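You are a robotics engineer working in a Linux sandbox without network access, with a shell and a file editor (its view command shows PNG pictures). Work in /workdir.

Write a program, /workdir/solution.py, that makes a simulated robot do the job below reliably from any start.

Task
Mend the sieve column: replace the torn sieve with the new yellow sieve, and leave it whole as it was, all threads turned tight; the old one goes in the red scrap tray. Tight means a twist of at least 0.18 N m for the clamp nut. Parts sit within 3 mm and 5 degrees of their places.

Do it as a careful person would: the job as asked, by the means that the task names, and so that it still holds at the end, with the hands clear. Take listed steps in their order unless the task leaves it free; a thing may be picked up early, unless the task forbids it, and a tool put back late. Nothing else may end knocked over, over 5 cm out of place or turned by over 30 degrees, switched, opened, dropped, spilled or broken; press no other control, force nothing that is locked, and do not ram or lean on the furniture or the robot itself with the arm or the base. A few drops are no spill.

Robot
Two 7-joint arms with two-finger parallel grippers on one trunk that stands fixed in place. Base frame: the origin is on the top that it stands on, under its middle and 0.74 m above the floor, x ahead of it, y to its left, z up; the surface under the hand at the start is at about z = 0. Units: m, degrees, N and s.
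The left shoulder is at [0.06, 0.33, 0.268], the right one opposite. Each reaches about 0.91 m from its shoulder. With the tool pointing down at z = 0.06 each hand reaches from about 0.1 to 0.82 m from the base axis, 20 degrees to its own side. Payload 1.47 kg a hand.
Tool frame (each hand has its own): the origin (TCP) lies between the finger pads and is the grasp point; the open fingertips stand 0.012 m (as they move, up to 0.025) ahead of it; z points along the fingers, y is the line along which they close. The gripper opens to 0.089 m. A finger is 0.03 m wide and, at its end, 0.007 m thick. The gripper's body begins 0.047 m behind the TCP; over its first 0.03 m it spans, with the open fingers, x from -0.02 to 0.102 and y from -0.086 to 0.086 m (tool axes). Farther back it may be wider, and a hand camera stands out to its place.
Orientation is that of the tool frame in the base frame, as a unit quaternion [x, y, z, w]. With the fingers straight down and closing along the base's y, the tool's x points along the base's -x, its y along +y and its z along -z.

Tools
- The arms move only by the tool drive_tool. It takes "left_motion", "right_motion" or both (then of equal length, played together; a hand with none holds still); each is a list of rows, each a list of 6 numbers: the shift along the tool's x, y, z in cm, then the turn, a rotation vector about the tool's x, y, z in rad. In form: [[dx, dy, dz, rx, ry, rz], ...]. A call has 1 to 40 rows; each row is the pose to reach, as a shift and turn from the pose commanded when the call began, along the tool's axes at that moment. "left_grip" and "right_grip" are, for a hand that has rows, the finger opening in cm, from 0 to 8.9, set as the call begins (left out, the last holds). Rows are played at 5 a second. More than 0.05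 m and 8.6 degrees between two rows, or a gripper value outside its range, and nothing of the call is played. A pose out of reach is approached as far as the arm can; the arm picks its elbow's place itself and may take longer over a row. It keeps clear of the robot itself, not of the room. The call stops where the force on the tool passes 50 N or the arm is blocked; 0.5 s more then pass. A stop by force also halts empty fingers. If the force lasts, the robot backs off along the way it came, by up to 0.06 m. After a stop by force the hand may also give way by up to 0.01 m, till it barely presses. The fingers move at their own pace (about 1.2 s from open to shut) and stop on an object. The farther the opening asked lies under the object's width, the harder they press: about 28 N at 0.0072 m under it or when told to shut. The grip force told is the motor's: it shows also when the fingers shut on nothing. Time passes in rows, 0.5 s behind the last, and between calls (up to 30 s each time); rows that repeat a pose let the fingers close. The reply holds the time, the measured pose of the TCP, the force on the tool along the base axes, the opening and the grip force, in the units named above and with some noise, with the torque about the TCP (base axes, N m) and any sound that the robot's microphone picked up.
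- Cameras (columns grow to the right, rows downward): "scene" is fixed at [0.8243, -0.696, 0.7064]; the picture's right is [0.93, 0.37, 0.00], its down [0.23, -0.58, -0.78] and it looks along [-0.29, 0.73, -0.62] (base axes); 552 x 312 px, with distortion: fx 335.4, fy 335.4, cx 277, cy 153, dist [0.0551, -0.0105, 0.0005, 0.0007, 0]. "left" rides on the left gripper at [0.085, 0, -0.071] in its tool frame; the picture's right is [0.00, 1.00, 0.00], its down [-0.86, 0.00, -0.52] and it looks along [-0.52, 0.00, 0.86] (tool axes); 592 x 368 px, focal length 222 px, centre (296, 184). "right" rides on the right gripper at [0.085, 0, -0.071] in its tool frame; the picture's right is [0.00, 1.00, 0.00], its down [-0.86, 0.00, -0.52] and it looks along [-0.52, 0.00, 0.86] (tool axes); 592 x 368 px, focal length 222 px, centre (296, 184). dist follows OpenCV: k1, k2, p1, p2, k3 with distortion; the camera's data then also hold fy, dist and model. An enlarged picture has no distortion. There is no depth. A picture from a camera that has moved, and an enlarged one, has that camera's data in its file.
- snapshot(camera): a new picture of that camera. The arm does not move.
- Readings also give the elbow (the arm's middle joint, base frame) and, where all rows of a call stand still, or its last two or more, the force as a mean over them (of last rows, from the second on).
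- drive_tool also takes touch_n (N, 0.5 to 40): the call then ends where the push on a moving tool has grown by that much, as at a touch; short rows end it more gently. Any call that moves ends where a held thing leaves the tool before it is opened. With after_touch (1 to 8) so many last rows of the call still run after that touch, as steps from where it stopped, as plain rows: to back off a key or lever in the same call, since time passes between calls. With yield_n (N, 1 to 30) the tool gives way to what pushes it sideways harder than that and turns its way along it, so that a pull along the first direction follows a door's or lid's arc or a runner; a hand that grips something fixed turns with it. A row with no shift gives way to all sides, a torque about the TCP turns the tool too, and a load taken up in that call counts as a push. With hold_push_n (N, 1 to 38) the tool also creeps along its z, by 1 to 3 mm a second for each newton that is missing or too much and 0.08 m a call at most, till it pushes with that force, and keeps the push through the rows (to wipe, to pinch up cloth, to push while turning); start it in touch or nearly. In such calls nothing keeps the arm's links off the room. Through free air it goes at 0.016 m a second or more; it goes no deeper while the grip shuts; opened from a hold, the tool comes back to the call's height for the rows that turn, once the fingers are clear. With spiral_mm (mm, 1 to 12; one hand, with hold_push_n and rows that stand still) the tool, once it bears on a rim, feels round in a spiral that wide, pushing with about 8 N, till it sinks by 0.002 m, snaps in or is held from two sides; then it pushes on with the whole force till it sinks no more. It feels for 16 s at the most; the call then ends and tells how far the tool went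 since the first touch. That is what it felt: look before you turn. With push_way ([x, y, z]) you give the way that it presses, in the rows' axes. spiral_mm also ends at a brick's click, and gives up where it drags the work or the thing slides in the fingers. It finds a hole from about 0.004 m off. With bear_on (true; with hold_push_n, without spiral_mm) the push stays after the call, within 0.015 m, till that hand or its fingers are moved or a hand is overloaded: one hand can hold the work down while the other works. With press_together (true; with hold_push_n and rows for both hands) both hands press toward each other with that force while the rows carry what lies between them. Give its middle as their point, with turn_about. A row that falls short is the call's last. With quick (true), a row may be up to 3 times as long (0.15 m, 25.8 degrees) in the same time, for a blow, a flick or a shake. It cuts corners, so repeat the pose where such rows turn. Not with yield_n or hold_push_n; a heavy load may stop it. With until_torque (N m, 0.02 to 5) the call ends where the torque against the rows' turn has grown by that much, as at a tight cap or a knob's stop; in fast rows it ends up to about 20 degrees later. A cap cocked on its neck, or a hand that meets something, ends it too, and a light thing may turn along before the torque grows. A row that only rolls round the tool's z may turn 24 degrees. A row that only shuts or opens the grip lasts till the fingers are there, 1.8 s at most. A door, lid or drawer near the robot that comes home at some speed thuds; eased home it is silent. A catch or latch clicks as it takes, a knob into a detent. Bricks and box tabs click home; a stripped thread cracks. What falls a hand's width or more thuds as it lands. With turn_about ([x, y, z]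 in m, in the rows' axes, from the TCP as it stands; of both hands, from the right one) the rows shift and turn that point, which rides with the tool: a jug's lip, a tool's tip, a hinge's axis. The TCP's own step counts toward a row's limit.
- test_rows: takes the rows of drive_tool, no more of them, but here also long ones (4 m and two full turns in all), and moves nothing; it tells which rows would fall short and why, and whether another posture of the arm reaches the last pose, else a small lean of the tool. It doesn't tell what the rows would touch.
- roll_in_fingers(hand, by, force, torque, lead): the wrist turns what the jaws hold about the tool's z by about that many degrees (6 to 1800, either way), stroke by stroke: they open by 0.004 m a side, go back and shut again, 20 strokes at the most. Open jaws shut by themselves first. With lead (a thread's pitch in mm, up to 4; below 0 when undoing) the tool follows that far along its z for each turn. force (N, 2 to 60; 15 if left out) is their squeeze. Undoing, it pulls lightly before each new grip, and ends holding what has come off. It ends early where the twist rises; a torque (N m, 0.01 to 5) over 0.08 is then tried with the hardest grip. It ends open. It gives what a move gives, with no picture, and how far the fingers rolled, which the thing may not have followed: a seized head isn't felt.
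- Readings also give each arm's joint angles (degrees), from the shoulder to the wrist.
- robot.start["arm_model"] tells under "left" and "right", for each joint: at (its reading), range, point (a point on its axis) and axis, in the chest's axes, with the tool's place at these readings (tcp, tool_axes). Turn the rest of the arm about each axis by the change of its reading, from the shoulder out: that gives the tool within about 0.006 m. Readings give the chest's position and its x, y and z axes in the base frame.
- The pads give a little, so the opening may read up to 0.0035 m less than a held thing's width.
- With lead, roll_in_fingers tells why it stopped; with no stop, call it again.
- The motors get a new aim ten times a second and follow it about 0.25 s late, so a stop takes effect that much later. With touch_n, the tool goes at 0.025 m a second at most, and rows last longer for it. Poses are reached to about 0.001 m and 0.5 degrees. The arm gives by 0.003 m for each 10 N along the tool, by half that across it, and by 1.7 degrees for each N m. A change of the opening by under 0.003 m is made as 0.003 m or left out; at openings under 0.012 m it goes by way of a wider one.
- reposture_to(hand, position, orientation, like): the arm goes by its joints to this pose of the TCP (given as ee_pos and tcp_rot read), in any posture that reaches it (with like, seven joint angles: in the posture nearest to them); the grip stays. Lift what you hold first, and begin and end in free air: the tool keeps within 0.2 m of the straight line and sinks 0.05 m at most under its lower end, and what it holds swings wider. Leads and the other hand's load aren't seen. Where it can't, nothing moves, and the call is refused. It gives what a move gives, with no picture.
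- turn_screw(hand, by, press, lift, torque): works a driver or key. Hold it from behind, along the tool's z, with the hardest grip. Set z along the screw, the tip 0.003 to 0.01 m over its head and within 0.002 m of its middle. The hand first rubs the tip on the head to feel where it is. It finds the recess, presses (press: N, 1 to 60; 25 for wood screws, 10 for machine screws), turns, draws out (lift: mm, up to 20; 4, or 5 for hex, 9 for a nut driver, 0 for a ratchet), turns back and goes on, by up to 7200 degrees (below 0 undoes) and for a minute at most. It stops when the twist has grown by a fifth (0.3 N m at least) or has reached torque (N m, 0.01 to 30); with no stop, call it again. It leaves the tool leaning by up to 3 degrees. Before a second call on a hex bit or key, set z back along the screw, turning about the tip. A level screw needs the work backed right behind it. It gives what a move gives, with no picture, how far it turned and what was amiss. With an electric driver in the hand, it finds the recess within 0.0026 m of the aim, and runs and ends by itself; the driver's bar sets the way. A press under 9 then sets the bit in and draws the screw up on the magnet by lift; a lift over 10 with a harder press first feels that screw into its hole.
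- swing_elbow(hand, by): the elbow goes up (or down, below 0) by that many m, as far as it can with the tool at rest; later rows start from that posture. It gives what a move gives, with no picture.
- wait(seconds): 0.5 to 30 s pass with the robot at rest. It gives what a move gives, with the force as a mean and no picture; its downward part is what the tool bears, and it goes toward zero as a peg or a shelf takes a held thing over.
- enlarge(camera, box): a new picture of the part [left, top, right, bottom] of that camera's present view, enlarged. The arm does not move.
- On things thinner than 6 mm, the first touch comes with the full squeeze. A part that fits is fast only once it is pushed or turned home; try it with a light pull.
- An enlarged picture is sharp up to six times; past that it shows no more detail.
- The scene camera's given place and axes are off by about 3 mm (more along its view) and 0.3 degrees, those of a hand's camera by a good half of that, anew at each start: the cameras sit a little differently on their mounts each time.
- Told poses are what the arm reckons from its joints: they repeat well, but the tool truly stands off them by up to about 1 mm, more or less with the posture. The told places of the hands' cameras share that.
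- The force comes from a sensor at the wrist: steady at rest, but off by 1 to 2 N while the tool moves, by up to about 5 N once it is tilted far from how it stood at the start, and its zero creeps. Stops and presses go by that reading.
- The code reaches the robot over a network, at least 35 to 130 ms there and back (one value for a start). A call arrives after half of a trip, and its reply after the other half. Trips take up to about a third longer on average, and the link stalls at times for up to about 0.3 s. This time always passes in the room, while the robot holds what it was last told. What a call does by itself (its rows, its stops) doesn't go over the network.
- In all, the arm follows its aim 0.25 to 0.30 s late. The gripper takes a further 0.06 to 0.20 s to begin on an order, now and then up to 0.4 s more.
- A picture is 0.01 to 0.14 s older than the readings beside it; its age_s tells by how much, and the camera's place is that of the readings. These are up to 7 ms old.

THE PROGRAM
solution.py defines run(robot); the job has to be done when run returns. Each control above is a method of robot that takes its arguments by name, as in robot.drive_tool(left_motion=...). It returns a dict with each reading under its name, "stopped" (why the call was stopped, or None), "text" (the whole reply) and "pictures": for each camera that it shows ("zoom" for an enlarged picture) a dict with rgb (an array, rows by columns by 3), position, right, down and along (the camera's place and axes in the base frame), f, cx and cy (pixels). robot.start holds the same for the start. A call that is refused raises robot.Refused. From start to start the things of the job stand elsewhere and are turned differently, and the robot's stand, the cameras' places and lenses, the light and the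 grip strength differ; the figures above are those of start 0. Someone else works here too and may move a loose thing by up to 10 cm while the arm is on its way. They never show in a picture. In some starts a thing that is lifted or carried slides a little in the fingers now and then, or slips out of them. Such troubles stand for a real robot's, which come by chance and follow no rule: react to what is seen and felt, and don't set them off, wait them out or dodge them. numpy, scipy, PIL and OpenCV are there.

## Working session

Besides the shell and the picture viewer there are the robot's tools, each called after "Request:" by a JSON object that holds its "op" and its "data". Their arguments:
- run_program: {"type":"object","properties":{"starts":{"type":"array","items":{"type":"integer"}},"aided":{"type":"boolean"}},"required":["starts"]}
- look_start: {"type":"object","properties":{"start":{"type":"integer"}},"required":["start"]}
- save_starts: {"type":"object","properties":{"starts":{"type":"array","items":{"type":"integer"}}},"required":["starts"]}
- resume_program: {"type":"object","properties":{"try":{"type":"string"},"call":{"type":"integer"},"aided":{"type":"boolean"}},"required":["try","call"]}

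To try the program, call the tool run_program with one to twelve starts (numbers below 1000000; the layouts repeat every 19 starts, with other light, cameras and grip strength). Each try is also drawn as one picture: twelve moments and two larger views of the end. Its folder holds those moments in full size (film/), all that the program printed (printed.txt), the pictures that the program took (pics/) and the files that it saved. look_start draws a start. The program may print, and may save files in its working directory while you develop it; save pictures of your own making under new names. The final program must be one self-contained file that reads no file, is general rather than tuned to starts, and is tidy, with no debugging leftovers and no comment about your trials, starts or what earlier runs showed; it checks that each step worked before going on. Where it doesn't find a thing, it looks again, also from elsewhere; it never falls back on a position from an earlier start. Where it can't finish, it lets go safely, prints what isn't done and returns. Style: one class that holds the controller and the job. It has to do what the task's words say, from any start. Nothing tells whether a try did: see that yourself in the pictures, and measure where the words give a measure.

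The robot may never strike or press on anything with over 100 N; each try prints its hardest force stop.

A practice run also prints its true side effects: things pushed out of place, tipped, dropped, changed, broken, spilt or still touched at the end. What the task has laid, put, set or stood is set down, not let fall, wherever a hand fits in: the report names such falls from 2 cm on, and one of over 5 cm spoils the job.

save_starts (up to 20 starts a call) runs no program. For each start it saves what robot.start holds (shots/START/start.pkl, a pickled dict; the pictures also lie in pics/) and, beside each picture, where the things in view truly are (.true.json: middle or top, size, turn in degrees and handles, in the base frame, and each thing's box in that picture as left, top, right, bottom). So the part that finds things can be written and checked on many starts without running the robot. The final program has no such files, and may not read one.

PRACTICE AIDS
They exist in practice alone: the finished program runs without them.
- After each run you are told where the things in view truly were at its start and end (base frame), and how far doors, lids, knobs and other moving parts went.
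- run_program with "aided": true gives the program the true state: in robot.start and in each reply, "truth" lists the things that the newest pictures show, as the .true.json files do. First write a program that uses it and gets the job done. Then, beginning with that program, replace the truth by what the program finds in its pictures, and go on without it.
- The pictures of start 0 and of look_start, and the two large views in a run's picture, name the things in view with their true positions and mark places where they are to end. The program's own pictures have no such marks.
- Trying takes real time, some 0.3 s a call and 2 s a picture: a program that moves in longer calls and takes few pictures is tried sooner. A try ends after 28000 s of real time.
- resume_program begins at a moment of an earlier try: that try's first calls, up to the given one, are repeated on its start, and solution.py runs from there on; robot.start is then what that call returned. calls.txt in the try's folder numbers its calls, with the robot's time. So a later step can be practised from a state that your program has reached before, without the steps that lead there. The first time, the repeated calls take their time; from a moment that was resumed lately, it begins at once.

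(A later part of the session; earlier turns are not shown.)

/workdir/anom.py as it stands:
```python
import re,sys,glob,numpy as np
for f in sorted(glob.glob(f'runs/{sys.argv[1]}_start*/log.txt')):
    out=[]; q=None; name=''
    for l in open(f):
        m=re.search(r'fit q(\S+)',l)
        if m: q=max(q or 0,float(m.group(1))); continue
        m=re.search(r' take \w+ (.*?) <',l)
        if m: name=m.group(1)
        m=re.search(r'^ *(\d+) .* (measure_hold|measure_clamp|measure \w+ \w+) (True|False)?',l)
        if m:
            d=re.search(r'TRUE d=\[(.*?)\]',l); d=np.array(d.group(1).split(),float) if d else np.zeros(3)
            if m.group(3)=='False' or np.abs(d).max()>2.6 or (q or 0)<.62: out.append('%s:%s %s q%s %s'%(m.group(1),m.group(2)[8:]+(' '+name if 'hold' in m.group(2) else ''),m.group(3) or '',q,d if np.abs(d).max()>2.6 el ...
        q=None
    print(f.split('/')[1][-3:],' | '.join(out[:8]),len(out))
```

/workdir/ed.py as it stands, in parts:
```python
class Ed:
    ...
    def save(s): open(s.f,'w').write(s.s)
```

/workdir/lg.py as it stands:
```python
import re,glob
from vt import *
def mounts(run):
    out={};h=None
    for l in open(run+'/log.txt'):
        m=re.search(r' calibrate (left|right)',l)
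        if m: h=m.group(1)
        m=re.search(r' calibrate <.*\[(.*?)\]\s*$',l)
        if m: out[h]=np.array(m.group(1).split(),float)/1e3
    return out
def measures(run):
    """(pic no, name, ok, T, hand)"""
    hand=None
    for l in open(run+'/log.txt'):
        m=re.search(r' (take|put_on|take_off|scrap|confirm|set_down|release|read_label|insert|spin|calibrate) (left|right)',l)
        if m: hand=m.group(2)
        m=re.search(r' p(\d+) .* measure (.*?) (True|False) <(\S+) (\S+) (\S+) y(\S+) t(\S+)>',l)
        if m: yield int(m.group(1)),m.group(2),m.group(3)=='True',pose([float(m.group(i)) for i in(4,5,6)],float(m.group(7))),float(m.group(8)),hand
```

Request:
{"op": "run_program", "data": {"starts": [44,20,22,23,28,49,50,51,52,53,54,55], "aided": true}}

```text
start 44: the program ran to its end; ended at 922 s after 558 calls; force stops 0; side effects: none; picture: runs/023_start44/film.png
truly, at the start (base frame, m): sieve clamp middle [0.556, -0.067, 0.091], turned 140.0 degrees; white fines pan middle [0.556, -0.067, 0.029], turned 140.0 degrees; blue sieve middle [0.556, -0.067, 0.053], turned 140.0 degrees; green sieve middle [0.556, -0.067, 0.077], turned 140.0 degrees; yellow sieve middle [0.531, 0.298, 0.021], turned 91.0 degrees; red sieve middle [0.556, -0.067, 0.125], turned 140.0 degrees; sieve cover middle [0.556, -0.067, 0.146], turned 140.0 degrees; clamp bar middle [0.556, -0.067, 0.164], turned 140.0 degrees; clamp nut middle [0.606, -0.109, 0.179], turned 140.0 degrees; clamp nut middle [0.505, -0.025, 0.179], turned 140.0 degrees; torn sieve middle [0.556, -0.067, 0.101], turned 140.0 degrees; red scrap tray top [0.525, -0.283, 0.004], turned 58.0 degrees; leaflet middle [0.252, -0.016, 0.133], turned 84.0 degrees; drying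 pan middle [0.31, -0.315, 0.012], turned -79.0 degrees; red scrap tray middle [0.525, -0.283, 0.015], turned 58.0 degrees
truly, at the end (base frame, m): sieve clamp middle [0.556, -0.067, 0.091], turned 140.0 degrees; white fines pan middle [0.556, -0.068, 0.029], turned 141.0 degrees; blue sieve middle [0.556, -0.068, 0.053], turned 141.0 degrees; green sieve middle [0.556, -0.068, 0.077], turned 141.0 degrees; yellow sieve middle [0.557, -0.068, 0.101], turned 141.0 degrees; red sieve middle [0.557, -0.068, 0.125], turned 140.0 degrees; sieve cover middle [0.556, -0.068, 0.146], turned 140.0 degrees; clamp bar middle [0.556, -0.067, 0.164], turned 140.0 degrees; clamp nut middle [0.606, -0.11, 0.179], turned -118.0 degrees; clamp nut middle [0.505, -0.025, 0.179], turned -99.0 degrees; torn sieve middle [0.525, -0.281, 0.019], turned 119.0 degrees; red scrap tray top [0.525, -0.283, 0.004], turned 58.0 degrees; drying pan middle [0.31, -0.315, 0.012], turned -79.0 degrees; support block middle [0.169, -0.475, 0.015], turned 178.0 degrees; sieve board middle [0.492, 0.333, 0.007], turned 91.0 degrees; red scrap tray middle [0.525, -0.283, 0.015], turned 58.0 degrees

start 20: the program ran to its end; ended at 938 s after 636 calls; force stops 0; side effects: none; picture: runs/023_start20/film.png
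truly, at the start (base frame, m): sieve clamp middle [0.535, 0.098, 0.091], turned 138.0 degrees; white fines pan middle [0.535, 0.098, 0.029], turned 138.0 degrees; blue sieve middle [0.535, 0.098, 0.053], turned 138.0 degrees; green sieve middle [0.535, 0.098, 0.077], turned 138.0 degrees; yellow sieve middle [0.508, 0.324, 0.021], turned 90.0 degrees; red sieve middle [0.535, 0.098, 0.125], turned 138.0 degrees; sieve cover middle [0.535, 0.098, 0.146], turned 138.0 degrees; clamp bar middle [0.535, 0.098, 0.164], turned 138.0 degrees; clamp nut middle [0.584, 0.053, 0.179], turned 138.0 degrees; clamp nut middle [0.486, 0.142, 0.179], turned 138.0 degrees; torn sieve middle [0.535, 0.098, 0.101], turned 138.0 degrees; red scrap tray top [0.493, -0.278, 0.004], turned 85.0 degrees; leaflet middle [0.21, 0.023, 0.133], turned 97.0 degrees; drying pan middle [0.26, -0.265, 0.012], turned -79.0 degrees; red scrap tray middle [0.493, -0.278, 0.015], turned 85.0 degrees; sieve board middle [0.47, 0.36, 0.007], turned 90.0 degrees
truly, at the end (base frame, m): sieve clamp middle [0.535, 0.098, 0.091], turned 138.0 degrees; white fines pan middle [0.535, 0.097, 0.029], turned 138.0 degrees; blue sieve middle [0.535, 0.098, 0.053], turned 137.0 degrees; green sieve middle [0.535, 0.098, 0.077], turned 137.0 degrees; yellow sieve middle [0.535, 0.097, 0.101], turned 139.0 degrees; red sieve middle [0.535, 0.097, 0.125], turned 138.0 degrees; sieve cover middle [0.535, 0.097, 0.146], turned 136.0 degrees; clamp bar middle [0.541, 0.021, 0.018], turned 164.0 degrees; clamp nut middle [0.435, -0.113, 0.011], turned -73.0 degrees; clamp nut middle [0.424, -0.029, 0.011], turned -80.0 degrees; torn sieve middle [0.494, -0.275, 0.019], turned 81.0 degrees; red scrap tray top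 [0.493, -0.278, 0.004], turned 85.0 degrees; sieve board middle [0.47, 0.36, 0.007], turned 90.0 degrees; drying pan middle [0.26, -0.265, 0.012], turned -79.0 degrees; support block middle [0.119, -0.425, 0.015], turned 178.0 degrees; red scrap tray middle [0.493, -0.278, 0.015], turned 85.0 degrees
Stopped: the hand has no room to take the clamp bar. Not done: put on the clamp bar, screw on the clamp nut, screw on the clamp nut, check on the torn sieve

start 22: the program ran to its end; ended at 1116 s after 644 calls; force stops 0; side effects: none; picture: runs/023_start22/film.png
truly, at the start (base frame, m): sieve clamp middle [0.488, 0.15, 0.091], turned 148.0 degrees; white fines pan middle [0.488, 0.15, 0.029], turned 148.0 degrees; blue sieve middle [0.488, 0.15, 0.053], turned 148.0 degrees; green sieve middle [0.488, 0.15, 0.077], turned 148.0 degrees; yellow sieve middle [0.485, 0.357, 0.021], turned 88.0 degrees; red sieve middle [0.488, 0.15, 0.125], turned 148.0 degrees; sieve cover middle [0.488, 0.15, 0.146], turned 148.0 degrees; clamp bar middle [0.488, 0.15, 0.164], turned 148.0 degrees; clamp nut middle [0.544, 0.114, 0.179], turned 148.0 degrees; clamp nut middle [0.433, 0.185, 0.179], turned 148.0 degrees; torn sieve middle [0.488, 0.15, 0.101], turned 148.0 degrees; red scrap tray top [0.501, -0.218, 0.004], turned 110.0 degrees; red scrap tray middle [0.501, -0.218, 0.015], turned 110.0 degrees; drying pan middle [0.26, -0.265, 0.012], turned -79.0 degrees; leaflet middle [0.174, 0.059, 0.133], turned 90.0 degrees
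truly, at the end (base frame, m): sieve clamp middle [0.488, 0.149, 0.091], turned 148.0 degrees; white fines pan middle [0.488, 0.15, 0.029], turned 148.0 degrees; blue sieve middle [0.488, 0.15, 0.053], turned 148.0 degrees; green sieve middle [0.488, 0.15, 0.077], turned 148.0 degrees; yellow sieve middle [0.488, 0.15, 0.101], turned 149.0 degrees; red sieve middle [0.488, 0.15, 0.125], turned 146.0 degrees; sieve cover middle [0.488, 0.15, 0.146], turned 110.0 degrees; clamp bar middle [0.488, 0.15, 0.164], turned 147.0 degrees; clamp nut middle [0.544, 0.114, 0.179], turned -97.0 degrees; clamp nut middle [0.432, 0.185, 0.179], turned -94.0 degrees; torn sieve middle [0.5, -0.219, 0.019], turned 111.0 degrees; red scrap tray top [0.501, -0.218, 0.004], turned 110.0 degrees; sieve board middle [0.448, 0.394, 0.007], turned 88.0 degrees; drying pan middle [0.26, -0.265, 0.012], turned -79.0 degrees; support block middle [0.12, -0.425, 0.015], turned 178.0 degrees; red scrap tray middle [0.501, -0.218, 0.015], turned 110.0 degrees

start 23: the program ran to its end; ended at 1112 s after 655 calls; force stops 0; side effects: none; picture: runs/023_start23/film.png
truly, at the start (base frame, m): sieve clamp middle [0.517, -0.131, 0.091], turned 107.0 degrees; white fines pan middle [0.517, -0.131, 0.029], turned 107.0 degrees; blue sieve middle [0.517, -0.131, 0.053], turned 107.0 degrees; green sieve middle [0.517, -0.131, 0.077], turned 107.0 degrees; yellow sieve middle [0.559, 0.186, 0.021], turned 81.0 degrees; red sieve middle [0.517, -0.131, 0.125], turned 107.0 degrees; sieve cover middle [0.517, -0.131, 0.146], turned 107.0 degrees; clamp bar middle [0.517, -0.131, 0.164], turned 107.0 degrees; clamp nut middle [0.536, -0.194, 0.179], turned 107.0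 degrees; clamp nut middle [0.497, -0.068, 0.179], turned 107.0 degrees; torn sieve middle [0.517, -0.131, 0.101], turned 107.0 degrees; red scrap tray top [0.529, -0.386, 0.004], turned 97.0 degrees; leaflet middle [0.246, -0.129, 0.133], turned 84.0 degrees
truly, at the end (base frame, m): sieve clamp middle [0.517, -0.131, 0.091], turned 108.0 degrees; white fines pan middle [0.517, -0.131, 0.029], turned 108.0 degrees; blue sieve middle [0.517, -0.131, 0.053], turned 108.0 degrees; green sieve middle [0.517, -0.131, 0.077], turned 108.0 degrees; yellow sieve middle [0.517, -0.131, 0.101], turned 108.0 degrees; red sieve middle [0.517, -0.131, 0.125], turned 108.0 degrees; sieve cover middle [0.518, -0.131, 0.146], turned 109.0 degrees; clamp bar middle [0.517, -0.13, 0.164], turned 107.0 degrees; clamp nut middle [0.537, -0.194, 0.179], turned -141.0 degrees; clamp nut middle [0.497, -0.068, 0.179], turned -129.0 degrees; torn sieve middle [0.531, -0.387, 0.019], turned 91.0 degrees; red scrap tray top [0.529, -0.386, 0.004], turned 97.0 degrees; drying pan middle [0.31, -0.415, 0.012], turned -79.0 degrees; red scrap tray middle [0.529, -0.386, 0.015], turned 97.0 degrees; support block middle [0.169, -0.575, 0.015], turned 178.0 degrees; leaflet middle [0.246, -0.129, 0.133], turned 84.0 degrees

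start 28: the program ran to its end; ended at 1214 s after 676 calls; force stops 0; side effects: none; picture: runs/023_start28/film.png
truly, at the start (base frame, m): sieve clamp middle [0.476, -0.01, 0.091], turned 131.0 degrees; white fines pan middle [0.476, -0.01, 0.029], turned 131.0 degrees; blue sieve middle [0.476, -0.01, 0.053], turned 131.0 degrees; green sieve middle [0.476, -0.01, 0.077], turned 131.0 degrees; yellow sieve middle [0.555, 0.231, 0.021], turned 89.0 degrees; red sieve middle [0.476, -0.01, 0.125], turned 131.0 degrees; sieve cover middle [0.476, -0.01, 0.146], turned 131.0 degrees; clamp bar middle [0.476, -0.01, 0.164], turned 131.0 degrees; clamp nut middle [0.52, -0.06, 0.179], turned 131.0 degrees; clamp nut middle [0.433, 0.04, 0.179], turned 131.0 degrees; torn sieve middle [0.476, -0.01, 0.101], turned 131.0 degrees; red scrap tray top [0.519, -0.372, 0.004], turned 74.0 degrees; leaflet middle [0.228, -0.059, 0.133], turned 89.0 degrees; sieve board middle [0.517, 0.268, 0.007], turned 89.0 degrees
truly, at the end (base frame, m): sieve clamp middle [0.476, -0.011, 0.091], turned 130.0 degrees; white fines pan middle [0.476, -0.011, 0.029], turned 130.0 degrees; blue sieve middle [0.476, -0.011, 0.053], turned 130.0 degrees; green sieve middle [0.476, -0.011, 0.077], turned 130.0 degrees; yellow sieve middle [0.476, -0.011, 0.101], turned 130.0 degrees; red sieve middle [0.476, -0.01, 0.125], turned 130.0 degrees; sieve cover middle [0.476, -0.011, 0.146], turned 130.0 degrees; clamp bar middle [0.477, -0.011, 0.164], turned 131.0 degrees; clamp nut middle [0.519, -0.061, 0.179], turned -109.0 degrees; clamp nut middle [0.433, 0.04, 0.179], turned -141.0 degrees; torn sieve middle [0.521, -0.37, 0.019], turned 90.0 degrees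; red scrap tray top [0.519, -0.372, 0.004], turned 74.0 degrees; drying pan middle [0.31, -0.365, 0.012], turned -79.0 degrees; support block middle [0.169, -0.525, 0.015], turned 178.0 degrees; red scrap tray middle [0.519, -0.372, 0.015], turned 74.0 degrees; sieve board middle [0.517, 0.268, 0.007], turned 89.0 degrees

start 49: the program ran to its end; ended at 995 s after 562 calls; force stops 0; side effects: none; picture: runs/023_start49/film.png
truly, at the start (base frame, m): sieve clamp middle [0.459, -0.075, 0.091], turned 22.0 degrees; white fines pan middle [0.459, -0.075, 0.029], turned 22.0 degrees; blue sieve middle [0.459, -0.075, 0.053], turned 22.0 degrees; green sieve middle [0.459, -0.075, 0.077], turned 22.0 degrees; yellow sieve middle [0.532, 0.304, 0.021], turned 86.0 degrees; red sieve middle [0.459, -0.075, 0.125], turned 22.0 degrees; sieve cover middle [0.459, -0.075, 0.146], turned 22.0 degrees; clamp bar middle [0.459, -0.075, 0.164], turned 22.0 degrees; clamp nut middle [0.397, -0.099, 0.179], turned 22.0 degrees; clamp nut middle [0.52, -0.051, 0.179], turned 22.0 degrees; torn sieve middle [0.459, -0.075, 0.101], turned 22.0 degrees; red scrap tray top [0.536, -0.314, 0.004], turned 101.0 degrees; leaflet middle [0.224, -0.028, 0.133], turned 87.0 degrees; drying pan middle [0.31, -0.315, 0.012], turned -79.0 degrees; sieve board middle [0.497, 0.343, 0.007], turned 86.0 degrees
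truly, at the end (base frame, m): sieve clamp middle [0.458, -0.074, 0.091], turned 22.0 degrees; white fines pan middle [0.458, -0.074, 0.029], turned 22.0 degrees; blue sieve middle [0.458, -0.074, 0.053], turned 22.0 degrees; green sieve middle [0.458, -0.074, 0.077], turned 22.0 degrees; yellow sieve middle [0.458, -0.074, 0.101], turned 21.0 degrees; red sieve middle [0.458, -0.074, 0.125], turned 21.0 degrees; sieve cover middle [0.457, -0.074, 0.146], turned 22.0 degrees; clamp bar middle [0.458, -0.074, 0.164], turned 22.0 degrees; clamp nut middle [0.397, -0.098, 0.179], turned 162.0 degrees; clamp nut middle [0.519, -0.05, 0.179], turned 142.0 degrees; torn sieve middle [0.537, -0.312, 0.019], turned -4.0 degrees; red scrap tray top [0.536, -0.314, 0.004], turned 101.0 degrees; drying pan middle [0.31, -0.315, 0.012], turned -79.0 degrees; support block middle [0.169, -0.475, 0.015], turned 178.0 degrees; sieve board middle [0.497, 0.343, 0.007], turned 86.0 degrees; red scrap tray middle [0.536, -0.314, 0.015], turned 101.0 degrees

start 50: the program ran to its end; ended at 940 s after 543 calls; force stops 0; side effects: none; picture: runs/023_start50/film.png
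truly, at the start (base frame, m): sieve clamp middle [0.493, -0.094, 0.091], turned 131.0 degrees; white fines pan middle [0.493, -0.094, 0.029], turned 131.0 degrees; blue sieve middle [0.493, -0.094, 0.053], turned 131.0 degrees; green sieve middle [0.493, -0.094, 0.077], turned 131.0 degrees; yellow sieve middle [0.545, 0.228, 0.021], turned 90.0 degrees; red sieve middle [0.493, -0.094, 0.125], turned 131.0 degrees; sieve cover middle [0.493, -0.094, 0.146], turned 131.0 degrees; clamp bar middle [0.493, -0.094, 0.164], turned 131.0 degrees; clamp nut middle [0.537, -0.144, 0.179], turned 131.0 degrees; clamp nut middle [0.449, -0.045, 0.179], turned 131.0 degrees; torn sieve middle [0.493, -0.094, 0.101], turned 131.0 degrees; red scrap tray top [0.519, -0.348, 0.004], turned 90.0 degrees; drying pan middle [0.31, -0.365, 0.012], turned -79.0 degrees; leaflet middle [0.25, -0.061, 0.133], turned 89.0 degrees; red scrap tray middle [0.519, -0.348, 0.015], turned 90.0 degrees
truly, at the end (base frame, m): sieve clamp middle [0.493, -0.094, 0.091], turned 132.0 degrees; white fines pan middle [0.493, -0.094, 0.029], turned 132.0 degrees; blue sieve middle [0.493, -0.094, 0.053], turned 132.0 degrees; green sieve middle [0.493, -0.094, 0.077], turned 132.0 degrees; yellow sieve middle [0.494, -0.095, 0.101], turned 131.0 degrees; red sieve middle [0.494, -0.095, 0.125], turned 131.0 degrees; sieve cover middle [0.494, -0.094, 0.146], turned 131.0 degrees; clamp bar middle [0.494, -0.095, 0.164], turned 131.0 degrees; clamp nut middle [0.537, -0.144, 0.179], turned -146.0 degrees; clamp nut middle [0.449, -0.045, 0.179], turned 167.0 degrees; torn sieve middle [0.521, -0.349, 0.019], turned 105.0 degrees; red scrap tray top [0.519, -0.348, 0.004], turned 90.0 degrees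; drying pan middle [0.31, -0.365, 0.012], turned -79.0 degrees; support block middle [0.169, -0.525, 0.015], turned 178.0 degrees; red scrap tray middle [0.519, -0.348, 0.015], turned 90.0 degrees; sieve board middle [0.507, 0.264, 0.007], turned 90.0 degrees

start 51: the program ran to its end; ended at 944 s after 565 calls; force stops 0; side effects: none; picture: runs/023_start51/film.png
truly, at the start (base frame, m): sieve clamp middle [0.475, -0.151, 0.091], turned 139.0 degrees; white fines pan middle [0.475, -0.151, 0.029], turned 139.0 degrees; blue sieve middle [0.475, -0.151, 0.053], turned 139.0 degrees; green sieve middle [0.475, -0.151, 0.077], turned 139.0 degrees; yellow sieve middle [0.54, 0.196, 0.021], turned 89.0 degrees; red sieve middle [0.475, -0.151, 0.125], turned 139.0 degrees; sieve cover middle [0.475, -0.151, 0.146], turned 139.0 degrees; clamp bar middle [0.475, -0.151, 0.164], turned 139.0 degrees; clamp nut middle [0.525, -0.194, 0.179], turned 139.0 degrees; clamp nut middle [0.426, -0.107, 0.179], turned 139.0 degrees; torn sieve middle [0.475, -0.151, 0.101], turned 139.0 degrees; red scrap tray top [0.521, -0.388, 0.004], turned 117.0 degrees; leaflet middle [0.239, -0.112, 0.133], turned 88.0 degrees; sieve board middle [0.503, 0.233, 0.007], turned 89.0 degrees
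truly, at the end (base frame, m): sieve clamp middle [0.474, -0.153, 0.091], turned 137.0 degrees; white fines pan middle [0.474, -0.153, 0.029], turned 136.0 degrees; blue sieve middle [0.474, -0.153, 0.053], turned 136.0 degrees; green sieve middle [0.474, -0.153, 0.077], turned 136.0 degrees; yellow sieve middle [0.474, -0.153, 0.101], turned 136.0 degrees; red sieve middle [0.474, -0.153, 0.125], turned 136.0 degrees; sieve cover middle [0.474, -0.152, 0.146], turned 137.0 degrees; clamp bar middle [0.475, -0.153, 0.164], turned 137.0 degrees; clamp nut middle [0.522, -0.198, 0.179], turned -119.0 degrees; clamp nut middle [0.426, -0.108, 0.179], turned -104.0 degrees; torn sieve middle [0.521, -0.388, 0.019], turned 102.0 degrees; red scrap tray top [0.521, -0.388, 0.004], turned 117.0 degrees; drying pan middle [0.31, -0.415, 0.012], turned -79.0 degrees; red scrap tray middle [0.521, -0.388, 0.015], turned 117.0 degrees; support block middle [0.17, -0.575, 0.015], turned 178.0 degrees; leaflet middle [0.239, -0.112, 0.133], turned 88.0 degrees

start 52: the program ran to its end; ended at 920 s after 560 calls; force stops 0; side effects: none; picture: runs/023_start52/film.png
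truly, at the start (base frame, m): sieve clamp middle [0.55, -0.108, 0.091], turned 87.0 degrees; white fines pan middle [0.55, -0.108, 0.029], turned 87.0 degrees; blue sieve middle [0.55, -0.108, 0.053], turned 87.0 degrees; green sieve middle [0.55, -0.108, 0.077], turned 87.0 degrees; yellow sieve middle [0.543, 0.306, 0.021], turned 87.0 degrees; red sieve middle [0.55, -0.108, 0.125], turned 87.0 degrees; sieve cover middle [0.55, -0.108, 0.146], turned 87.0 degrees; clamp bar middle [0.55, -0.108, 0.164], turned 87.0 degrees; clamp nut middle [0.546, -0.174, 0.179], turned 87.0 degrees; clamp nut middle [0.553, -0.042, 0.179], turned 87.0 degrees; torn sieve middle [0.55, -0.108, 0.101], turned 87.0 degrees; red scrap tray top [0.548, -0.309, 0.004], turned 98.0 degrees; drying pan middle [0.31, -0.315, 0.012], turned -79.0 degrees; red scrap tray middle [0.548, -0.309, 0.015], turned 98.0 degrees; leaflet middle [0.22, -0.011, 0.133], turned 86.0 degrees
truly, at the end (base frame, m): sieve clamp middle [0.549, -0.108, 0.091], turned 87.0 degrees; white fines pan middle [0.549, -0.108, 0.029], turned 87.0 degrees; blue sieve middle [0.549, -0.108, 0.053], turned 87.0 degrees; green sieve middle [0.549, -0.108, 0.077], turned 87.0 degrees; yellow sieve middle [0.549, -0.108, 0.101], turned 87.0 degrees; red sieve middle [0.549, -0.107, 0.125], turned 87.0 degrees; sieve cover middle [0.549, -0.108, 0.146], turned 87.0 degrees; clamp bar middle [0.549, -0.107, 0.164], turned 87.0 degrees; clamp nut middle [0.546, -0.174, 0.179], turned -155.0 degrees; clamp nut middle [0.553, -0.042, 0.179], turned -159.0 degrees; torn sieve middle [0.551, -0.307, 0.019], turned 69.0 degrees; red scrap tray top [0.548, -0.309, 0.004], turned 98.0 degrees; drying pan middle [0.31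, -0.315, 0.012], turned -79.0 degrees; support block middle [0.169, -0.475, 0.015], turned 178.0 degrees; sieve board middle [0.507, 0.344, 0.007], turned 87.0 degrees; red scrap tray middle [0.548, -0.309, 0.015], turned 98.0 degrees

start 53: the program ran to its end; ended at 914 s after 540 calls; force stops 0; side effects: none; picture: runs/023_start53/film.png
truly, at the start (base frame, m): sieve clamp middle [0.507, -0.131, 0.091], turned 134.0 degrees; white fines pan middle [0.506, -0.131, 0.029], turned 134.0 degrees; blue sieve middle [0.506, -0.131, 0.053], turned 134.0 degrees; green sieve middle [0.506, -0.131, 0.077], turned 134.0 degrees; yellow sieve middle [0.552, 0.26, 0.021], turned 92.0 degrees; red sieve middle [0.506, -0.131, 0.125], turned 134.0 degrees; sieve cover middle [0.506, -0.131, 0.146], turned 134.0 degrees; clamp bar middle [0.507, -0.131, 0.164], turned 134.0 degrees; clamp nut middle [0.553, -0.178, 0.179], turned 134.0 degrees; clamp nut middle [0.46, -0.084, 0.179], turned 134.0 degrees; torn sieve middle [0.506, -0.131, 0.101], turned 134.0 degrees; red scrap tray top [0.536, -0.344, 0.004], turned 69.0 degrees; leaflet middle [0.219, -0.058, 0.133], turned 83.0 degrees; drying pan middle [0.31, -0.365, 0.012], turned -79.0 degrees; red scrap tray middle [0.536, -0.344, 0.015], turned 69.0 degrees
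truly, at the end (base frame, m): sieve clamp middle [0.508, -0.13, 0.091], turned 135.0 degrees; white fines pan middle [0.508, -0.13, 0.029], turned 134.0 degrees; blue sieve middle [0.508, -0.13, 0.053], turned 134.0 degrees; green sieve middle [0.508, -0.13, 0.077], turned 134.0 degrees; yellow sieve middle [0.509, -0.13, 0.101], turned 135.0 degrees; red sieve middle [0.509, -0.13, 0.125], turned 137.0 degrees; sieve cover middle [0.508, -0.13, 0.146], turned 135.0 degrees; clamp bar middle [0.508, -0.13, 0.164], turned 135.0 degrees; clamp nut middle [0.554, -0.177, 0.179], turned -33.0 degrees; clamp nut middle [0.462, -0.083, 0.179], turned -164.0 degrees; torn sieve middle [0.532, -0.339, 0.019], turned 111.0 degrees; red scrap tray top [0.536, -0.344, 0.004], turned 69.0 degrees; drying pan middle [0.31, -0.365, 0.012], turned -79.0 degrees; support block middle [0.169, -0.525, 0.015], turned 178.0 degrees; red scrap tray middle [0.536, -0.344, 0.015], turned 69.0 degrees; sieve board middle [0.512, 0.295, 0.007], turned 92.0 degrees

start 54: the program ran to its end; ended at 952 s after 554 calls; force stops 0; side effects: none; picture: runs/023_start54/film.png
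truly, at the start (base frame, m): sieve clamp middle [0.507, -0.04, 0.091], turned 45.0 degrees; white fines pan middle [0.507, -0.04, 0.029], turned 45.0 degrees; blue sieve middle [0.507, -0.04, 0.053], turned 45.0 degrees; green sieve middle [0.507, -0.04, 0.077], turned 45.0 degrees; yellow sieve middle [0.538, 0.302, 0.021], turned 90.0 degrees; red sieve middle [0.507, -0.04, 0.125], turned 45.0 degrees; sieve cover middle [0.507, -0.04, 0.146], turned 45.0 degrees; clamp bar middle [0.507, -0.04, 0.164], turned 45.0 degrees; clamp nut middle [0.461, -0.087, 0.179], turned 45.0 degrees; clamp nut middle [0.553, 0.007, 0.179], turned 45.0 degrees; torn sieve middle [0.507, -0.04, 0.101], turned 45.0 degrees; red scrap tray top [0.521, -0.277, 0.004], turned 90.0 degrees; leaflet middle [0.245, -0.019, 0.133], turned 85.0 degrees; drying pan middle [0.31, -0.315, 0.012], turned -79.0 degrees; red scrap tray middle [0.521, -0.277, 0.015], turned 90.0 degrees
truly, at the end (base frame, m): sieve clamp middle [0.506, -0.04, 0.091], turned 46.0 degrees; white fines pan middle [0.506, -0.04, 0.029], turned 46.0 degrees; blue sieve middle [0.506, -0.04, 0.053], turned 46.0 degrees; green sieve middle [0.506, -0.04, 0.077], turned 46.0 degrees; yellow sieve middle [0.506, -0.041, 0.101], turned 44.0 degrees; red sieve middle [0.507, -0.04, 0.125], turned 46.0 degrees; sieve cover middle [0.507, -0.04, 0.146], turned 46.0 degrees; clamp bar middle [0.506, -0.04, 0.164], turned 46.0 degrees; clamp nut middle [0.46, -0.088, 0.179], turned 167.0 degrees; clamp nut middle [0.552, 0.007, 0.179], turned -159.0 degrees; torn sieve middle [0.521, -0.277, 0.019], turned 16.0 degrees; red scrap tray top [0.521, -0.277, 0.004], turned 90.0 degrees; drying pan middle [0.31, -0.315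, 0.012], turned -79.0 degrees; support block middle [0.169, -0.475, 0.015], turned 178.0 degrees; sieve board middle [0.499, 0.337, 0.007], turned 90.0 degrees; red scrap tray middle [0.521, -0.277, 0.015], turned 90.0 degrees

start 55: the program ran to its end; ended at 876 s after 544 calls; force stops 0; side effects: none; picture: runs/023_start55/film.png
truly, at the start (base frame, m): sieve clamp middle [0.488, 0.056, 0.091], turned 75.0 degrees; white fines pan middle [0.488, 0.056, 0.029], turned 75.0 degrees; blue sieve middle [0.488, 0.056, 0.053], turned 75.0 degrees; green sieve middle [0.488, 0.056, 0.077], turned 75.0 degrees; yellow sieve middle [0.559, 0.402, 0.021], turned 85.0 degrees; red sieve middle [0.488, 0.056, 0.125], turned 75.0 degrees; sieve cover middle [0.488, 0.056, 0.146], turned 75.0 degrees; clamp bar middle [0.488, 0.056, 0.164], turned 75.0 degrees; clamp nut middle [0.471, -0.008, 0.179], turned 75.0 degrees; clamp nut middle [0.505, 0.12, 0.179], turned 75.0 degrees; torn sieve middle [0.488, 0.056, 0.101], turned 75.0 degrees; red scrap tray top [0.52, -0.203, 0.004], turned 114.0 degrees; leaflet middle [0.227, 0.108, 0.133], turned 92.0 degrees; drying pan middle [0.31, -0.215, 0.012], turned -79.0 degrees; red scrap tray middle [0.52, -0.203, 0.015], turned 114.0 degrees; sieve board middle [0.524, 0.442, 0.007], turned 85.0 degrees
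truly, at the end (base frame, m): sieve clamp middle [0.488, 0.056, 0.091], turned 75.0 degrees; white fines pan middle [0.488, 0.056, 0.029], turned 75.0 degrees; blue sieve middle [0.488, 0.056, 0.053], turned 75.0 degrees; green sieve middle [0.489, 0.057, 0.077], turned 75.0 degrees; yellow sieve middle [0.489, 0.057, 0.101], turned 74.0 degrees; red sieve middle [0.489, 0.056, 0.125], turned 76.0 degrees; sieve cover middle [0.488, 0.056, 0.146], turned 76.0 degrees; clamp bar middle [0.488, 0.057, 0.164], turned 76.0 degrees; clamp nut middle [0.471, -0.007, 0.179], turned -168.0 degrees; clamp nut middle [0.504, 0.12, 0.179], turned -162.0 degrees; torn sieve middle [0.516, -0.198, 0.019], turned 51.0 degrees; red scrap tray top [0.52, -0.203, 0.004], turned 114.0 degrees; support block middle [0.169, -0.375, 0.015], turned 178.0 degrees; sieve board middle [0.524, 0.442, 0.007], turned 85.0 degrees; drying pan middle [0.31, -0.215, 0.012], turned -79.0 degrees; leaflet middle [0.227, 0.108, 0.133], turned 92.0 degrees
```

```bash
cd /workdir; for s in 44 20 22 23 28 49 50 51 52 53 54 55; do echo "=== $s"; grep -E '!!|INDUCED|HEARD|STOP|search|make_room|feel_way' runs/023_start$s/log.txt | grep -v 'torque grew' | cut -c1-150 | head -16; done; python anom.py 023 | tail -n 30
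```

```text
=== 44
 208 p84   383.4    feel_way left <0.4242 -0.1480 0.3017 y75.2 t0.1>
=== 20
 169 p64   321.9     INDUCED DROP clamp bar <0.5381 0.0279 0.2153 y158.9 t0.1>
 170 p64   321.9     HEARD : thud
 170 p64   323.3     !! travel the clamp bar slipped out of the fingers
 172 p64   328.2   search left clamp bar
 258 p103  474.5     INDUCED DROP torn sieve <0.5348 0.0969 0.1590 y137.6 t0.3>
 259 p103  475.9     !! travel the torn sieve slipped out of the fingers
 264 p105  483.3   search right torn sieve
 293 p117  549.3     INDUCED DROP torn sieve <0.5185 -0.0426 0.1999 y123.5 t0.1>
 294 p117  549.3     HEARD : thud
 294 p117  550.6     !! travel the torn sieve slipped out of the fingers
 299 p119  557.5   search right torn sieve
 314 p126  596.9      feel_way right <0.5294 -0.0092 0.0827 y-155.3 t170.0>
 415 p173  721.1    make_room left clamp bar
 434 p180  753.3    make_room left clamp bar
 453 p187  782.5    make_room left clamp bar
 453 p187  782.5     !! make_room the hand has no room to take the clamp bar
=== 22
 193 p74   358.0     INDUCED DROP sieve cover <0.4881 0.1497 0.1954 y147.7 t0.1>
 194 p74   359.4     !! travel the sieve cover slipped out of the fingers
 196 p74   364.1   search left sieve cover
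 220 p86   418.2     INDUCED DROP sieve cover <0.5095 0.0829 0.1959 y143.0 t0.2>
 221 p86   418.2     HEARD : thud
 221 p86   419.8     !! travel the sieve cover slipped out of the fingers
 223 p86   424.6   search left sieve cover
 249 p99   478.8     INDUCED DROP red sieve <0.4874 0.1503 0.1472 y147.6 t0.5>
 250 p99   480.2     !! travel the red sieve slipped out of the fingers
 252 p99   484.8   search left red sieve
 417 p180  704.0     STOP stopped in row 5 (left hand): the held thing left the tool; the commanded pose is now the measured o
 417 p180  706.1     !! travel the clamp bar slipped out of the fingers
 419 p180  711.3   search left clamp bar
=== 23
 167 p65   324.8     INDUCED DROP clamp bar <0.5926 -0.0045 0.2161 y120.0 t0.3>
 168 p65   324.8     HEARD : thud
 168 p65   326.2     !! travel the clamp bar slipped out of the fingers
 170 p65   330.8   search right clamp bar
 240 p98   454.1     INDUCED DROP torn sieve <0.5170 -0.1279 0.1386 y107.5 t0.3>
 241 p98   455.4     !! travel the torn sieve slipped out of the fingers
 246 p100  462.7   search right torn sieve
 270 p112  513.4     INDUCED DROP torn sieve <0.5190 -0.1753 0.2006 y103.2 t0.7>
 271 p112  514.8     !! travel the torn sieve slipped out of the fingers
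 276 p114  521.3   search right torn sieve
 291 p121  564.4     feel_way right <0.4255 -0.1531 0.0740 y152.7 t0.0>
 299 p123  583.2     feel_way right <0.4247 -0.1518 0.3210 y152.7 t0.0>
=== 28
 219 p88   390.8     INDUCED DROP red sieve <0.4750 -0.0110 0.1466 y131.0 t0.3>
 220 p88   392.2     !! travel the red sieve slipped out of the fingers
 222 p88   396.9   search right red sieve
 384 p163  621.0     INDUCED DROP clamp bar <0.4348 -0.1712 0.2688 y135.0 t0.1>
 385 p163  621.0     HEARD : thud
 385 p163  622.4     !! travel the clamp bar slipped out of the fingers
 385 p163  622.4   search right clamp bar
 424 p185  695.9     INDUCED DROP clamp bar <0.4355 -0.1745 0.0354 y130.7 t0.1>
 425 p185  697.3     !! travel the clamp bar slipped out of the fingers
 427 p185  702.1   search right clamp bar
 567 p254  945.2    search right clamp nut
=== 49
 451 p194  771.1     feel_way right <0.3963 -0.0995 0.3213 y-90.6 t0.0>
 454 p195  779.2    search right clamp nut
=== 50
=== 51
 197 p78   367.7    feel_way right <0.5329 -0.0520 0.1818 y134.9 t0.3>
=== 52
 206 p82   384.5     !! travel there is no clear way for the hand
=== 53
=== 54
=== 55
t20 191:clamp bar True q0.58 [ 1.2  0.7 -5.9] | 415:clamp bar True q0.57 [ 1.8 -2.8 -8.1] | 434:clamp bar True q0.63 [ -1.9  -1.6 -10. ] | 453:clamp bar True q0.75 [-1.1 -0.6 -5.3] | 459:clamp bar True q0.72 [-1.4 -0.7 -8.5] | 468:clamp bar True q0.72 [-1.3 -0.8 -4.4] | 474:clamp bar True q0.74 [-1.  -0.8 -9.1] | 483:clamp bar True q0.72 [-1.2 -0.3 -6.5] 24
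t22  0
t23 27:clamp  q0.8 [0.8 2.8 0. ] | 57:clamp  q0.79 [0.3 2.9 0. ] | 70:clamp  q0.74 [0.9 2.8 0. ] | 143:hold clamp nut True q0.88 [-0.   2.7  0.7] | 186:clamp bar True q0.78 [  -0.8    7.6 -216.5] | 198:hold sieve cover True q0.84 [-0.4  2.6 12.3] | 200:hold sieve cover True q0.82 [-105.7 -124.8  -98.4] | 205:sieve cover True q0.84 [-103.9 -125.5 -134.1] 35
t28 567:clamp nut False q0 [-28.6  68.2   0.4] 1
t44  0
t49 182:clamp bar True q0.87 [ 3.9 -1.9 -0.5] | 256:yellow sieve True q0.81 [ 0.2 -0.5 -6.5] | 454:clamp nut False q0 [-27.5  71.7  -0.2] 3
t50  0
t51 262:yellow sieve True q0.77 [-1.3  0.1 -6.5] 1
t52 168:hold clamp bar True q0.75 [-0.1 -2.7 -0.4] 1
t53 57:clamp  q0.76 [0.1 2.9 0. ] 1
t54 260:yellow sieve True q0.82 [-1.2 -1.6 -6.5] | 263:yellow sieve True q0.8 [-1.8 -1.4 -6.5] 2
t55  0
```

```bash
cd /workdir; grep -B3 -A22 -m1 'measure yellow' runs/023_start54/log.txt | cut -c1-170; echo; grep -B12 -A12 'no clear way' runs/023_start52/log.txt | grep -v 'fit q' | cut -c1-170;  python anom.py 022 | grep -o '[0-9]*:yellow[^|]*'; python anom.py 020 | grep -o '[0-9]*:yellow[^|]*'
```

```text
 259 p105  477.6   travel <0.5360 0.3000 0.2740 y-157.4 t0.0> [ 0.1 -1.  -0.6] q1237 [ 29   0 -26  26] elb 0.56
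 260 p106  477.6      fit q0.82 1 [ 0.797   0.7943 -5.1039]
 260 p106  477.6      fit q0.81 1 [-0.355  -0.5738 -1.0179]
 260 p106  477.6   measure yellow sieve True <0.5368 0.3004 -0.0005 y0.0 t0.0>  TRUE d=[-1.2 -1.6 -6.5] yaw 90.0 tilt 0
 260 p106  477.6   read_label left yellow sieve
 261 p106  477.6     SWING_ELBOW [ 29   0 -26 109   0  71  26]
 262 p106  481.0    travel <0.5807 0.3102 0.2695 y-167.4 t0.0> [ 0.5744 -0.2576 -0.1   ] q1237 [ 26  10 -26  11] elb 0.55
 263 p107  481.0       fit q0.80 1 [-1.465   0.4798 -0.9905]
 263 p107  481.0       fit q0.77 1 [ 0.6409 -0.2413  0.4535]
 263 p107  481.0    measure yellow sieve True <0.5362 0.3006 -0.0005 y0.0 t0.0>  TRUE d=[-1.8 -1.4 -6.5] yaw 90.0 tilt 0
 264 p108  481.0   plan -> (<0.5362 0.3006 0.0290 y120.7 t0.0>,<0.5082 -0.0409 0.0860 y45.7 t0.0>)
 264 p108  481.0   take left yellow sieve <0.5362 0.3006 0.0290 y120.7 t0.0> 0.06
 265 p108  481.0     SWING_ELBOW [ 26  10 -26  99   5  72  11]
 266 p108  487.2    travel <0.5362 0.3006 0.0740 y120.7 t0.0> [-0.2819 -0.6424 -0.3   ] q1237 [ 27  16 -24 -63] elb 0.54
 267 p109  487.2       fit q0.91 1 [0.9892 0.3688 5.9348]
 267 p109  487.2       fit q0.88 1 [-0.0963  0.1904 -0.0999]
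 267 p109  487.2    measure yellow sieve True <0.5371 0.3012 0.0053 y91.0 t0.0>  TRUE d=[-0.9 -0.8 -0.7] yaw 90.0 tilt 0
 272 p110  494.7       fit q0.94 1 [-0.0614 -0.3107  0.7977]
 272 p110  494.7    measure_hold True [-1.0804  0.2123 28.5658] [-0.003   0.0031 -1.    ] TRUE d=[-0.2  0.1 -0.2] yaw 90.0 tilt 0
 272 p110  494.7   insert left <0.5082 -0.0409 0.0860 y45.7 t0.0>
 273 p110  502.5    travel <0.5082 -0.0421 0.1356 y75.2 t0.2> [-1.3016 -0.5104  0.8383] q1237 [ 46  26  -7 -68] elb 0.51
 274 p111  502.5       fit q0.91 1 [-0.0942 -0.0669  0.18  ]
 274 p111  502.5    measure_hold True [-0.9914  0.2864 28.386 ] [-0.0028  0.0069 -1.    ] TRUE d=[-0.2  0.5  0. ] yaw 45.0 tilt 0
 276 p113  502.5       fit q0.85 2 [-1.5023  0.7691  0.    ]
 276 p113  502.5    measure_clamp <0.5067 -0.0401 0.0000 y45.2 t0.0> TRUE d=[-0.3 -0.1  0. ] yaw 45.0 tilt 0 
 279 p113  507.5    lower -0.0001847 [1.1, 0.4, 1.8] [-0.3896 -0.8215]

 199 p80   374.4   measure red sieve True <0.5496 -0.1101 0.1102 y86.7 t0.0> seated TRUE d=[ 0.6 -2.1  0.2] yaw 87.0 tilt 0
 199 p80   374.4   plan -> (<0.5496 -0.1101 0.1397 y-123.3 t0.0>,<0.6400 0.0440 0.0000 y90.0 t0.0>)
 199 p80   374.4   take right red sieve <0.5496 -0.1101 0.1397 y-123.3 t0.0> 0.06
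 200 p80   376.8    travel <0.5496 -0.1101 0.1847 y-123.3 t0.0> [-0.2967  0.2518  0.726 ] q1237 [ 19  15   6 -31] elb 0.54
 201 p81   376.8    measure red sieve True <0.5495 -0.1100 0.1102 y86.7 t0.0> seated TRUE d=[ 0.5 -2.   0.2] yaw 87.0 tilt 0
 206 p82   384.5    measure_hold True [ 0.0462  0.7499 29.6118] [-0.0013  0.001  -1.    ] TRUE d=[ 0.3 -1.5  0.4] yaw 87.0 tilt 0
 206 p82   384.5   set_down right <0.6400 0.0440 0.0000 y90.0 t0.0>
 206 p82   384.5     !! travel there is no clear way for the hand
 206 p82   384.5  let_go right
 206 p82   384.5   set_aside right True
 206 p82   384.5    set_down right <0.6640 -0.0640 0.0000 y90.0 t0.0> True
 207 p82   389.0     travel <0.6633 -0.0636 0.0656 y-119.9 t0.1> [-0.2202  0.4193  0.1889] q1237 [ 20  47   6 -33] elb 0.43
 208 p83   389.0     measure_hold True [-0.1463  0.6852 29.6045] [ 0.0004  0.0034 -1.    ] TRUE d=[ 0.8 -1.7  0.2] yaw 90.0 tilt 0
 210 p83   394.2     lower 0.0005989 [0.6, -0.5, 1.0] [0.514  0.3922]
 210 p83   394.2     release right
 212 p83   397.4  take_off right red sieve
 213 p84   397.4   measure red sieve True <0.6647 -0.0634 0.0002 y90.2 t0.0>  TRUE d=[ 0.7 -2.4  0.2] yaw 91.0 tilt 0
264:yellow sieve True q0.8 [-1.9 -1.3 -8.3] 
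262:yellow sieve True q0.81 [-1.2 -1.5 -8.9] 
264:yellow sieve True q0.77 [-2.3 -1.3 -8.1] 2
268:yellow sieve False q0 [-78. -37.  -2.] 1
```

```bash
cd /workdir; grep -E 'measure clamp bar' runs/023_start20/log.txt | tail -n 3 | cut -c1-170; python - <<'E'
from PIL import Image
import glob,json
fs=sorted(glob.glob('runs/023_start20/pics/*_left.png'))
im=Image.new('RGB',(592*2,368))
im.paste(Image.open(fs[-1]),(0,0)); im.paste(Image.open(sorted(glob.glob('runs/023_start20/pics/*_scene.png'))[-1]).crop((200,80,400,204)).resize((592,368),Image.LANCZOS),(592,0))
im.save('v/a.png')
E
```

```text
 618 p297  916.5   measure clamp bar True <0.5398 0.0192 0.0185 y165.5 t3.2>  TRUE d=[-1.2 -1.8  5.5] yaw 164.0 tilt 16
 624 p300  923.6   measure clamp bar True <0.5399 0.0190 0.0193 y165.5 t5.5>  TRUE d=[-1.1 -2.   6.3] yaw 164.0 tilt 16
 633 p307  928.6   measure clamp bar True <0.5406 0.0185 0.0219 y165.4 t9.6>  TRUE d=[-0.4 -2.5  8.8] yaw 164.0 tilt 16
```

View /workdir/v/a.png

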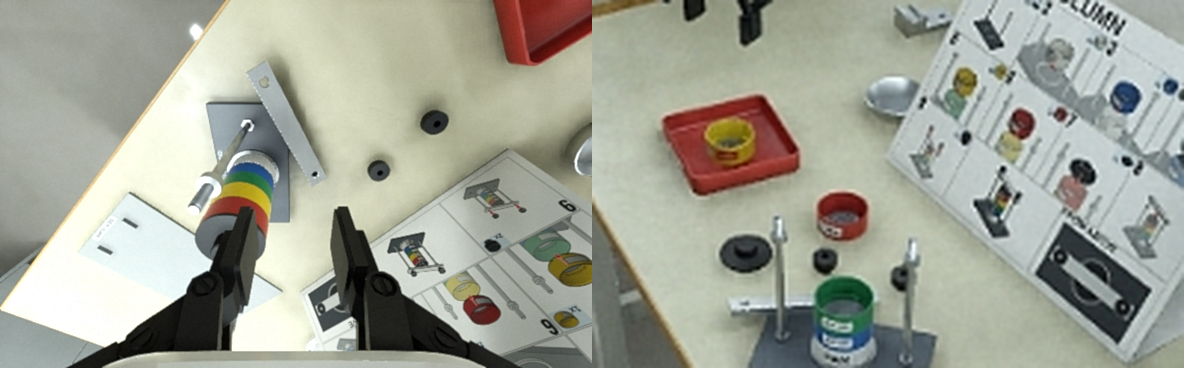

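```bash
cd /workdir; cat st.py | head -30; sed -n 1,25p vt.py; ls runs/023_start20/pics | grep png | tail -n 14 | tr '\n' ' '; grep calibrate runs/023_start20/log.txt | cut -c1-200
```

```text
"""offline test of suspects() on the searches of a run"""
import os; os.environ['OMP_NUM_THREADS']=os.environ['OPENBLAS_NUM_THREADS']='1'
import sys,time,json,tools
from lg import *
cv2.setNumThreads(1)
S=SimpleNamespace(); exec(open('p1.py').read()+open('p2.py').read(),S.__dict__)
def P(m,i): return pose([float(m.group(i+j)) for j in range(3)],float(m.group(i+3)))
RX=r'<(\S+) (\S+) (\S+) y(\S+) t(\S+)>'
def searches(run):
    s=int(run.split('start')[1]); st=tools.load(s%19); job=S.SieveJob(SimpleNamespace(start=st)); job.mounts=mounts(run)
    m=cv2.imread(run+'/map_dev.png')[::-1,::-1]; job.table,job.ground=m[...,0]>0,m[...,1]>0
    job.tall_distance=S.depth_into(m[...,2]==0); job.edge_distance=S.depth_into(np.logical_or.accumulate(job.ground[::-1])[::-1])
    tr=tools.truth(s%19); t=tr.get('red scrap tray_top') or tr['red scrap tray']; job.tray.T=pose([*(t.get('top') or t['centre'])[:2],0],t['yaw']); job.tray.lost=False
    job.new.T=pose([*tr['yellow sieve']['centre'][:2],.006]); job.new.lost=False; cur=None; nn=nums(run); nn=[x for x in nn if x[0]>0]; pend=None
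    for l in open(run+'/log.txt'):
        m=re.search(r' calibrate '+RX,l)
        if m and job.clamp.T is None:
            job.clamp.T=P(m,1); job.clamp.lost=False
            for p in job.parts[1:]: p.T,p.lost,p.seated=job.clamp.T@p.seat,False,True
        m=re.search(r' take \w+ (.*?) '+RX,l)
        if m: cur=min([p for p in job.parts if p.name==m.group(1)],key=lambda p:norm((p.T-P(m,2))[:2,3]))
        m=re.search(r' (set_down|insert) \w+ '+RX,l)
        if m: goal=P(m,2)
        if re.search(r' release ',l): cur.T=goal; job.judge_seat(cur)
        m=re.search(r' measure (.*?) True '+RX,l)
        if m and float(m.group(6))==0:
            p=min([p for p in job.parts if p.name==m.group(1)],key=lambda p:norm((p.T-P(m,2))[:3,3])+9*(p is not cur and 'slip' in str(pend))); p.T=P(m,2); p.lost=False; job.judge_seat(p); pend=None
        if 'slipped' in l: cur.lost=True; pend='slip'
        m=re.search(r' p(\d+) .* suspects ',l)
        if m:
import json,glob,sys,numpy as np,cv2,tools
import p1
from p1 import *
np.set_printoptions(precision=4,suppress=True,linewidth=170)
CAM=np.eye(4); CAM[:3,:3]=np.array([[0,1,0],[-.8572,0,-.515],[-.515,0,.8572]]).T; CAM[:3,3]=[.085,0,-.071]
def lv(run,n,op=None,mount=np.zeros(6),cam=None):
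    f=sorted(glob.glob(f'/workdir/{run}/pics/{n:03d}_{cam or "*"}.png'))[0]
    p=json.load(open(f[:-4]+'.json')); p['rgb']=cv2.imread(f)[:,:,::-1]
    v=make_view(p,cam,mount,[])
    v.tool=v.told@inverse(CAM)
    if op is not None: v.blockers=[(gripper(op)[:7],v.tool)]
    return v
def draw(v,items,k=2,spacing=.001):
    im=cv2.resize(np.clip(255*(v.rgb/255)**.7,0,255).astype(np.uint8)[:,:,::-1],None,fx=k,fy=k,interpolation=cv2.INTER_CUBIC)
    for i,(sh,T) in enumerate(items):
        for u in visible_edges(v,sh,T,spacing)[1]:
            cv2.circle(im,tuple(int(x) for x in np.round(((u+.5)*k-.5)*16)),16,[(255,0,255),(0,255,0),(255,255,0)][i%3],-1,cv2.LINE_AA,4)
    return im
def show(T): return '%s yaw %.2f tilt %.2f'%(T[:3,3],heading(T[:3,0]),tilt(T))
def nums(run):
    return [(int(f.split('/')[-1][:3]),f.split('_')[-1][:-4]) for f in sorted(glob.glob(f'/workdir/{run}/pics/*.png'))]
def handpics(run): return [n for n,k in nums(run) if k!='scene' and n>1]
def pk(run,k):
    """file number of the k-th picture taken (p-number in log.txt)"""
    return [n for n,c in nums(run) if n>0][k-1]
660_zoom.png 662_left.png 663_zoom.png 664_zoom.png 668_left.png 669_zoom.png 670_zoom.png 672_left.png 673_zoom.png 674_zoom.png 675_zoom.png 677_left.png 678_zoom.png 679_zoom.png   16 p5     23.9   calibrate left
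  24 p11    48.4   calibrate <0.5352 0.0975 0.0000 y137.5 t0.0> TRUE d=[ 0.2 -0.5  0. ] yaw 138.0 tilt 0 [ 0.5312  0.9635 -0.5052  5.9241  2.9484  1.3362]
 233 p91   446.3   calibrate right
 242 p97   457.0   calibrate <0.5347 0.0977 0.0000 y137.7 t0.0> TRUE d=[-0.3 -0.3  0. ] yaw 138.0 tilt 0 [-0.4977 -1.2201  1.7229  7.4186 -0.403  -0.3318]
```

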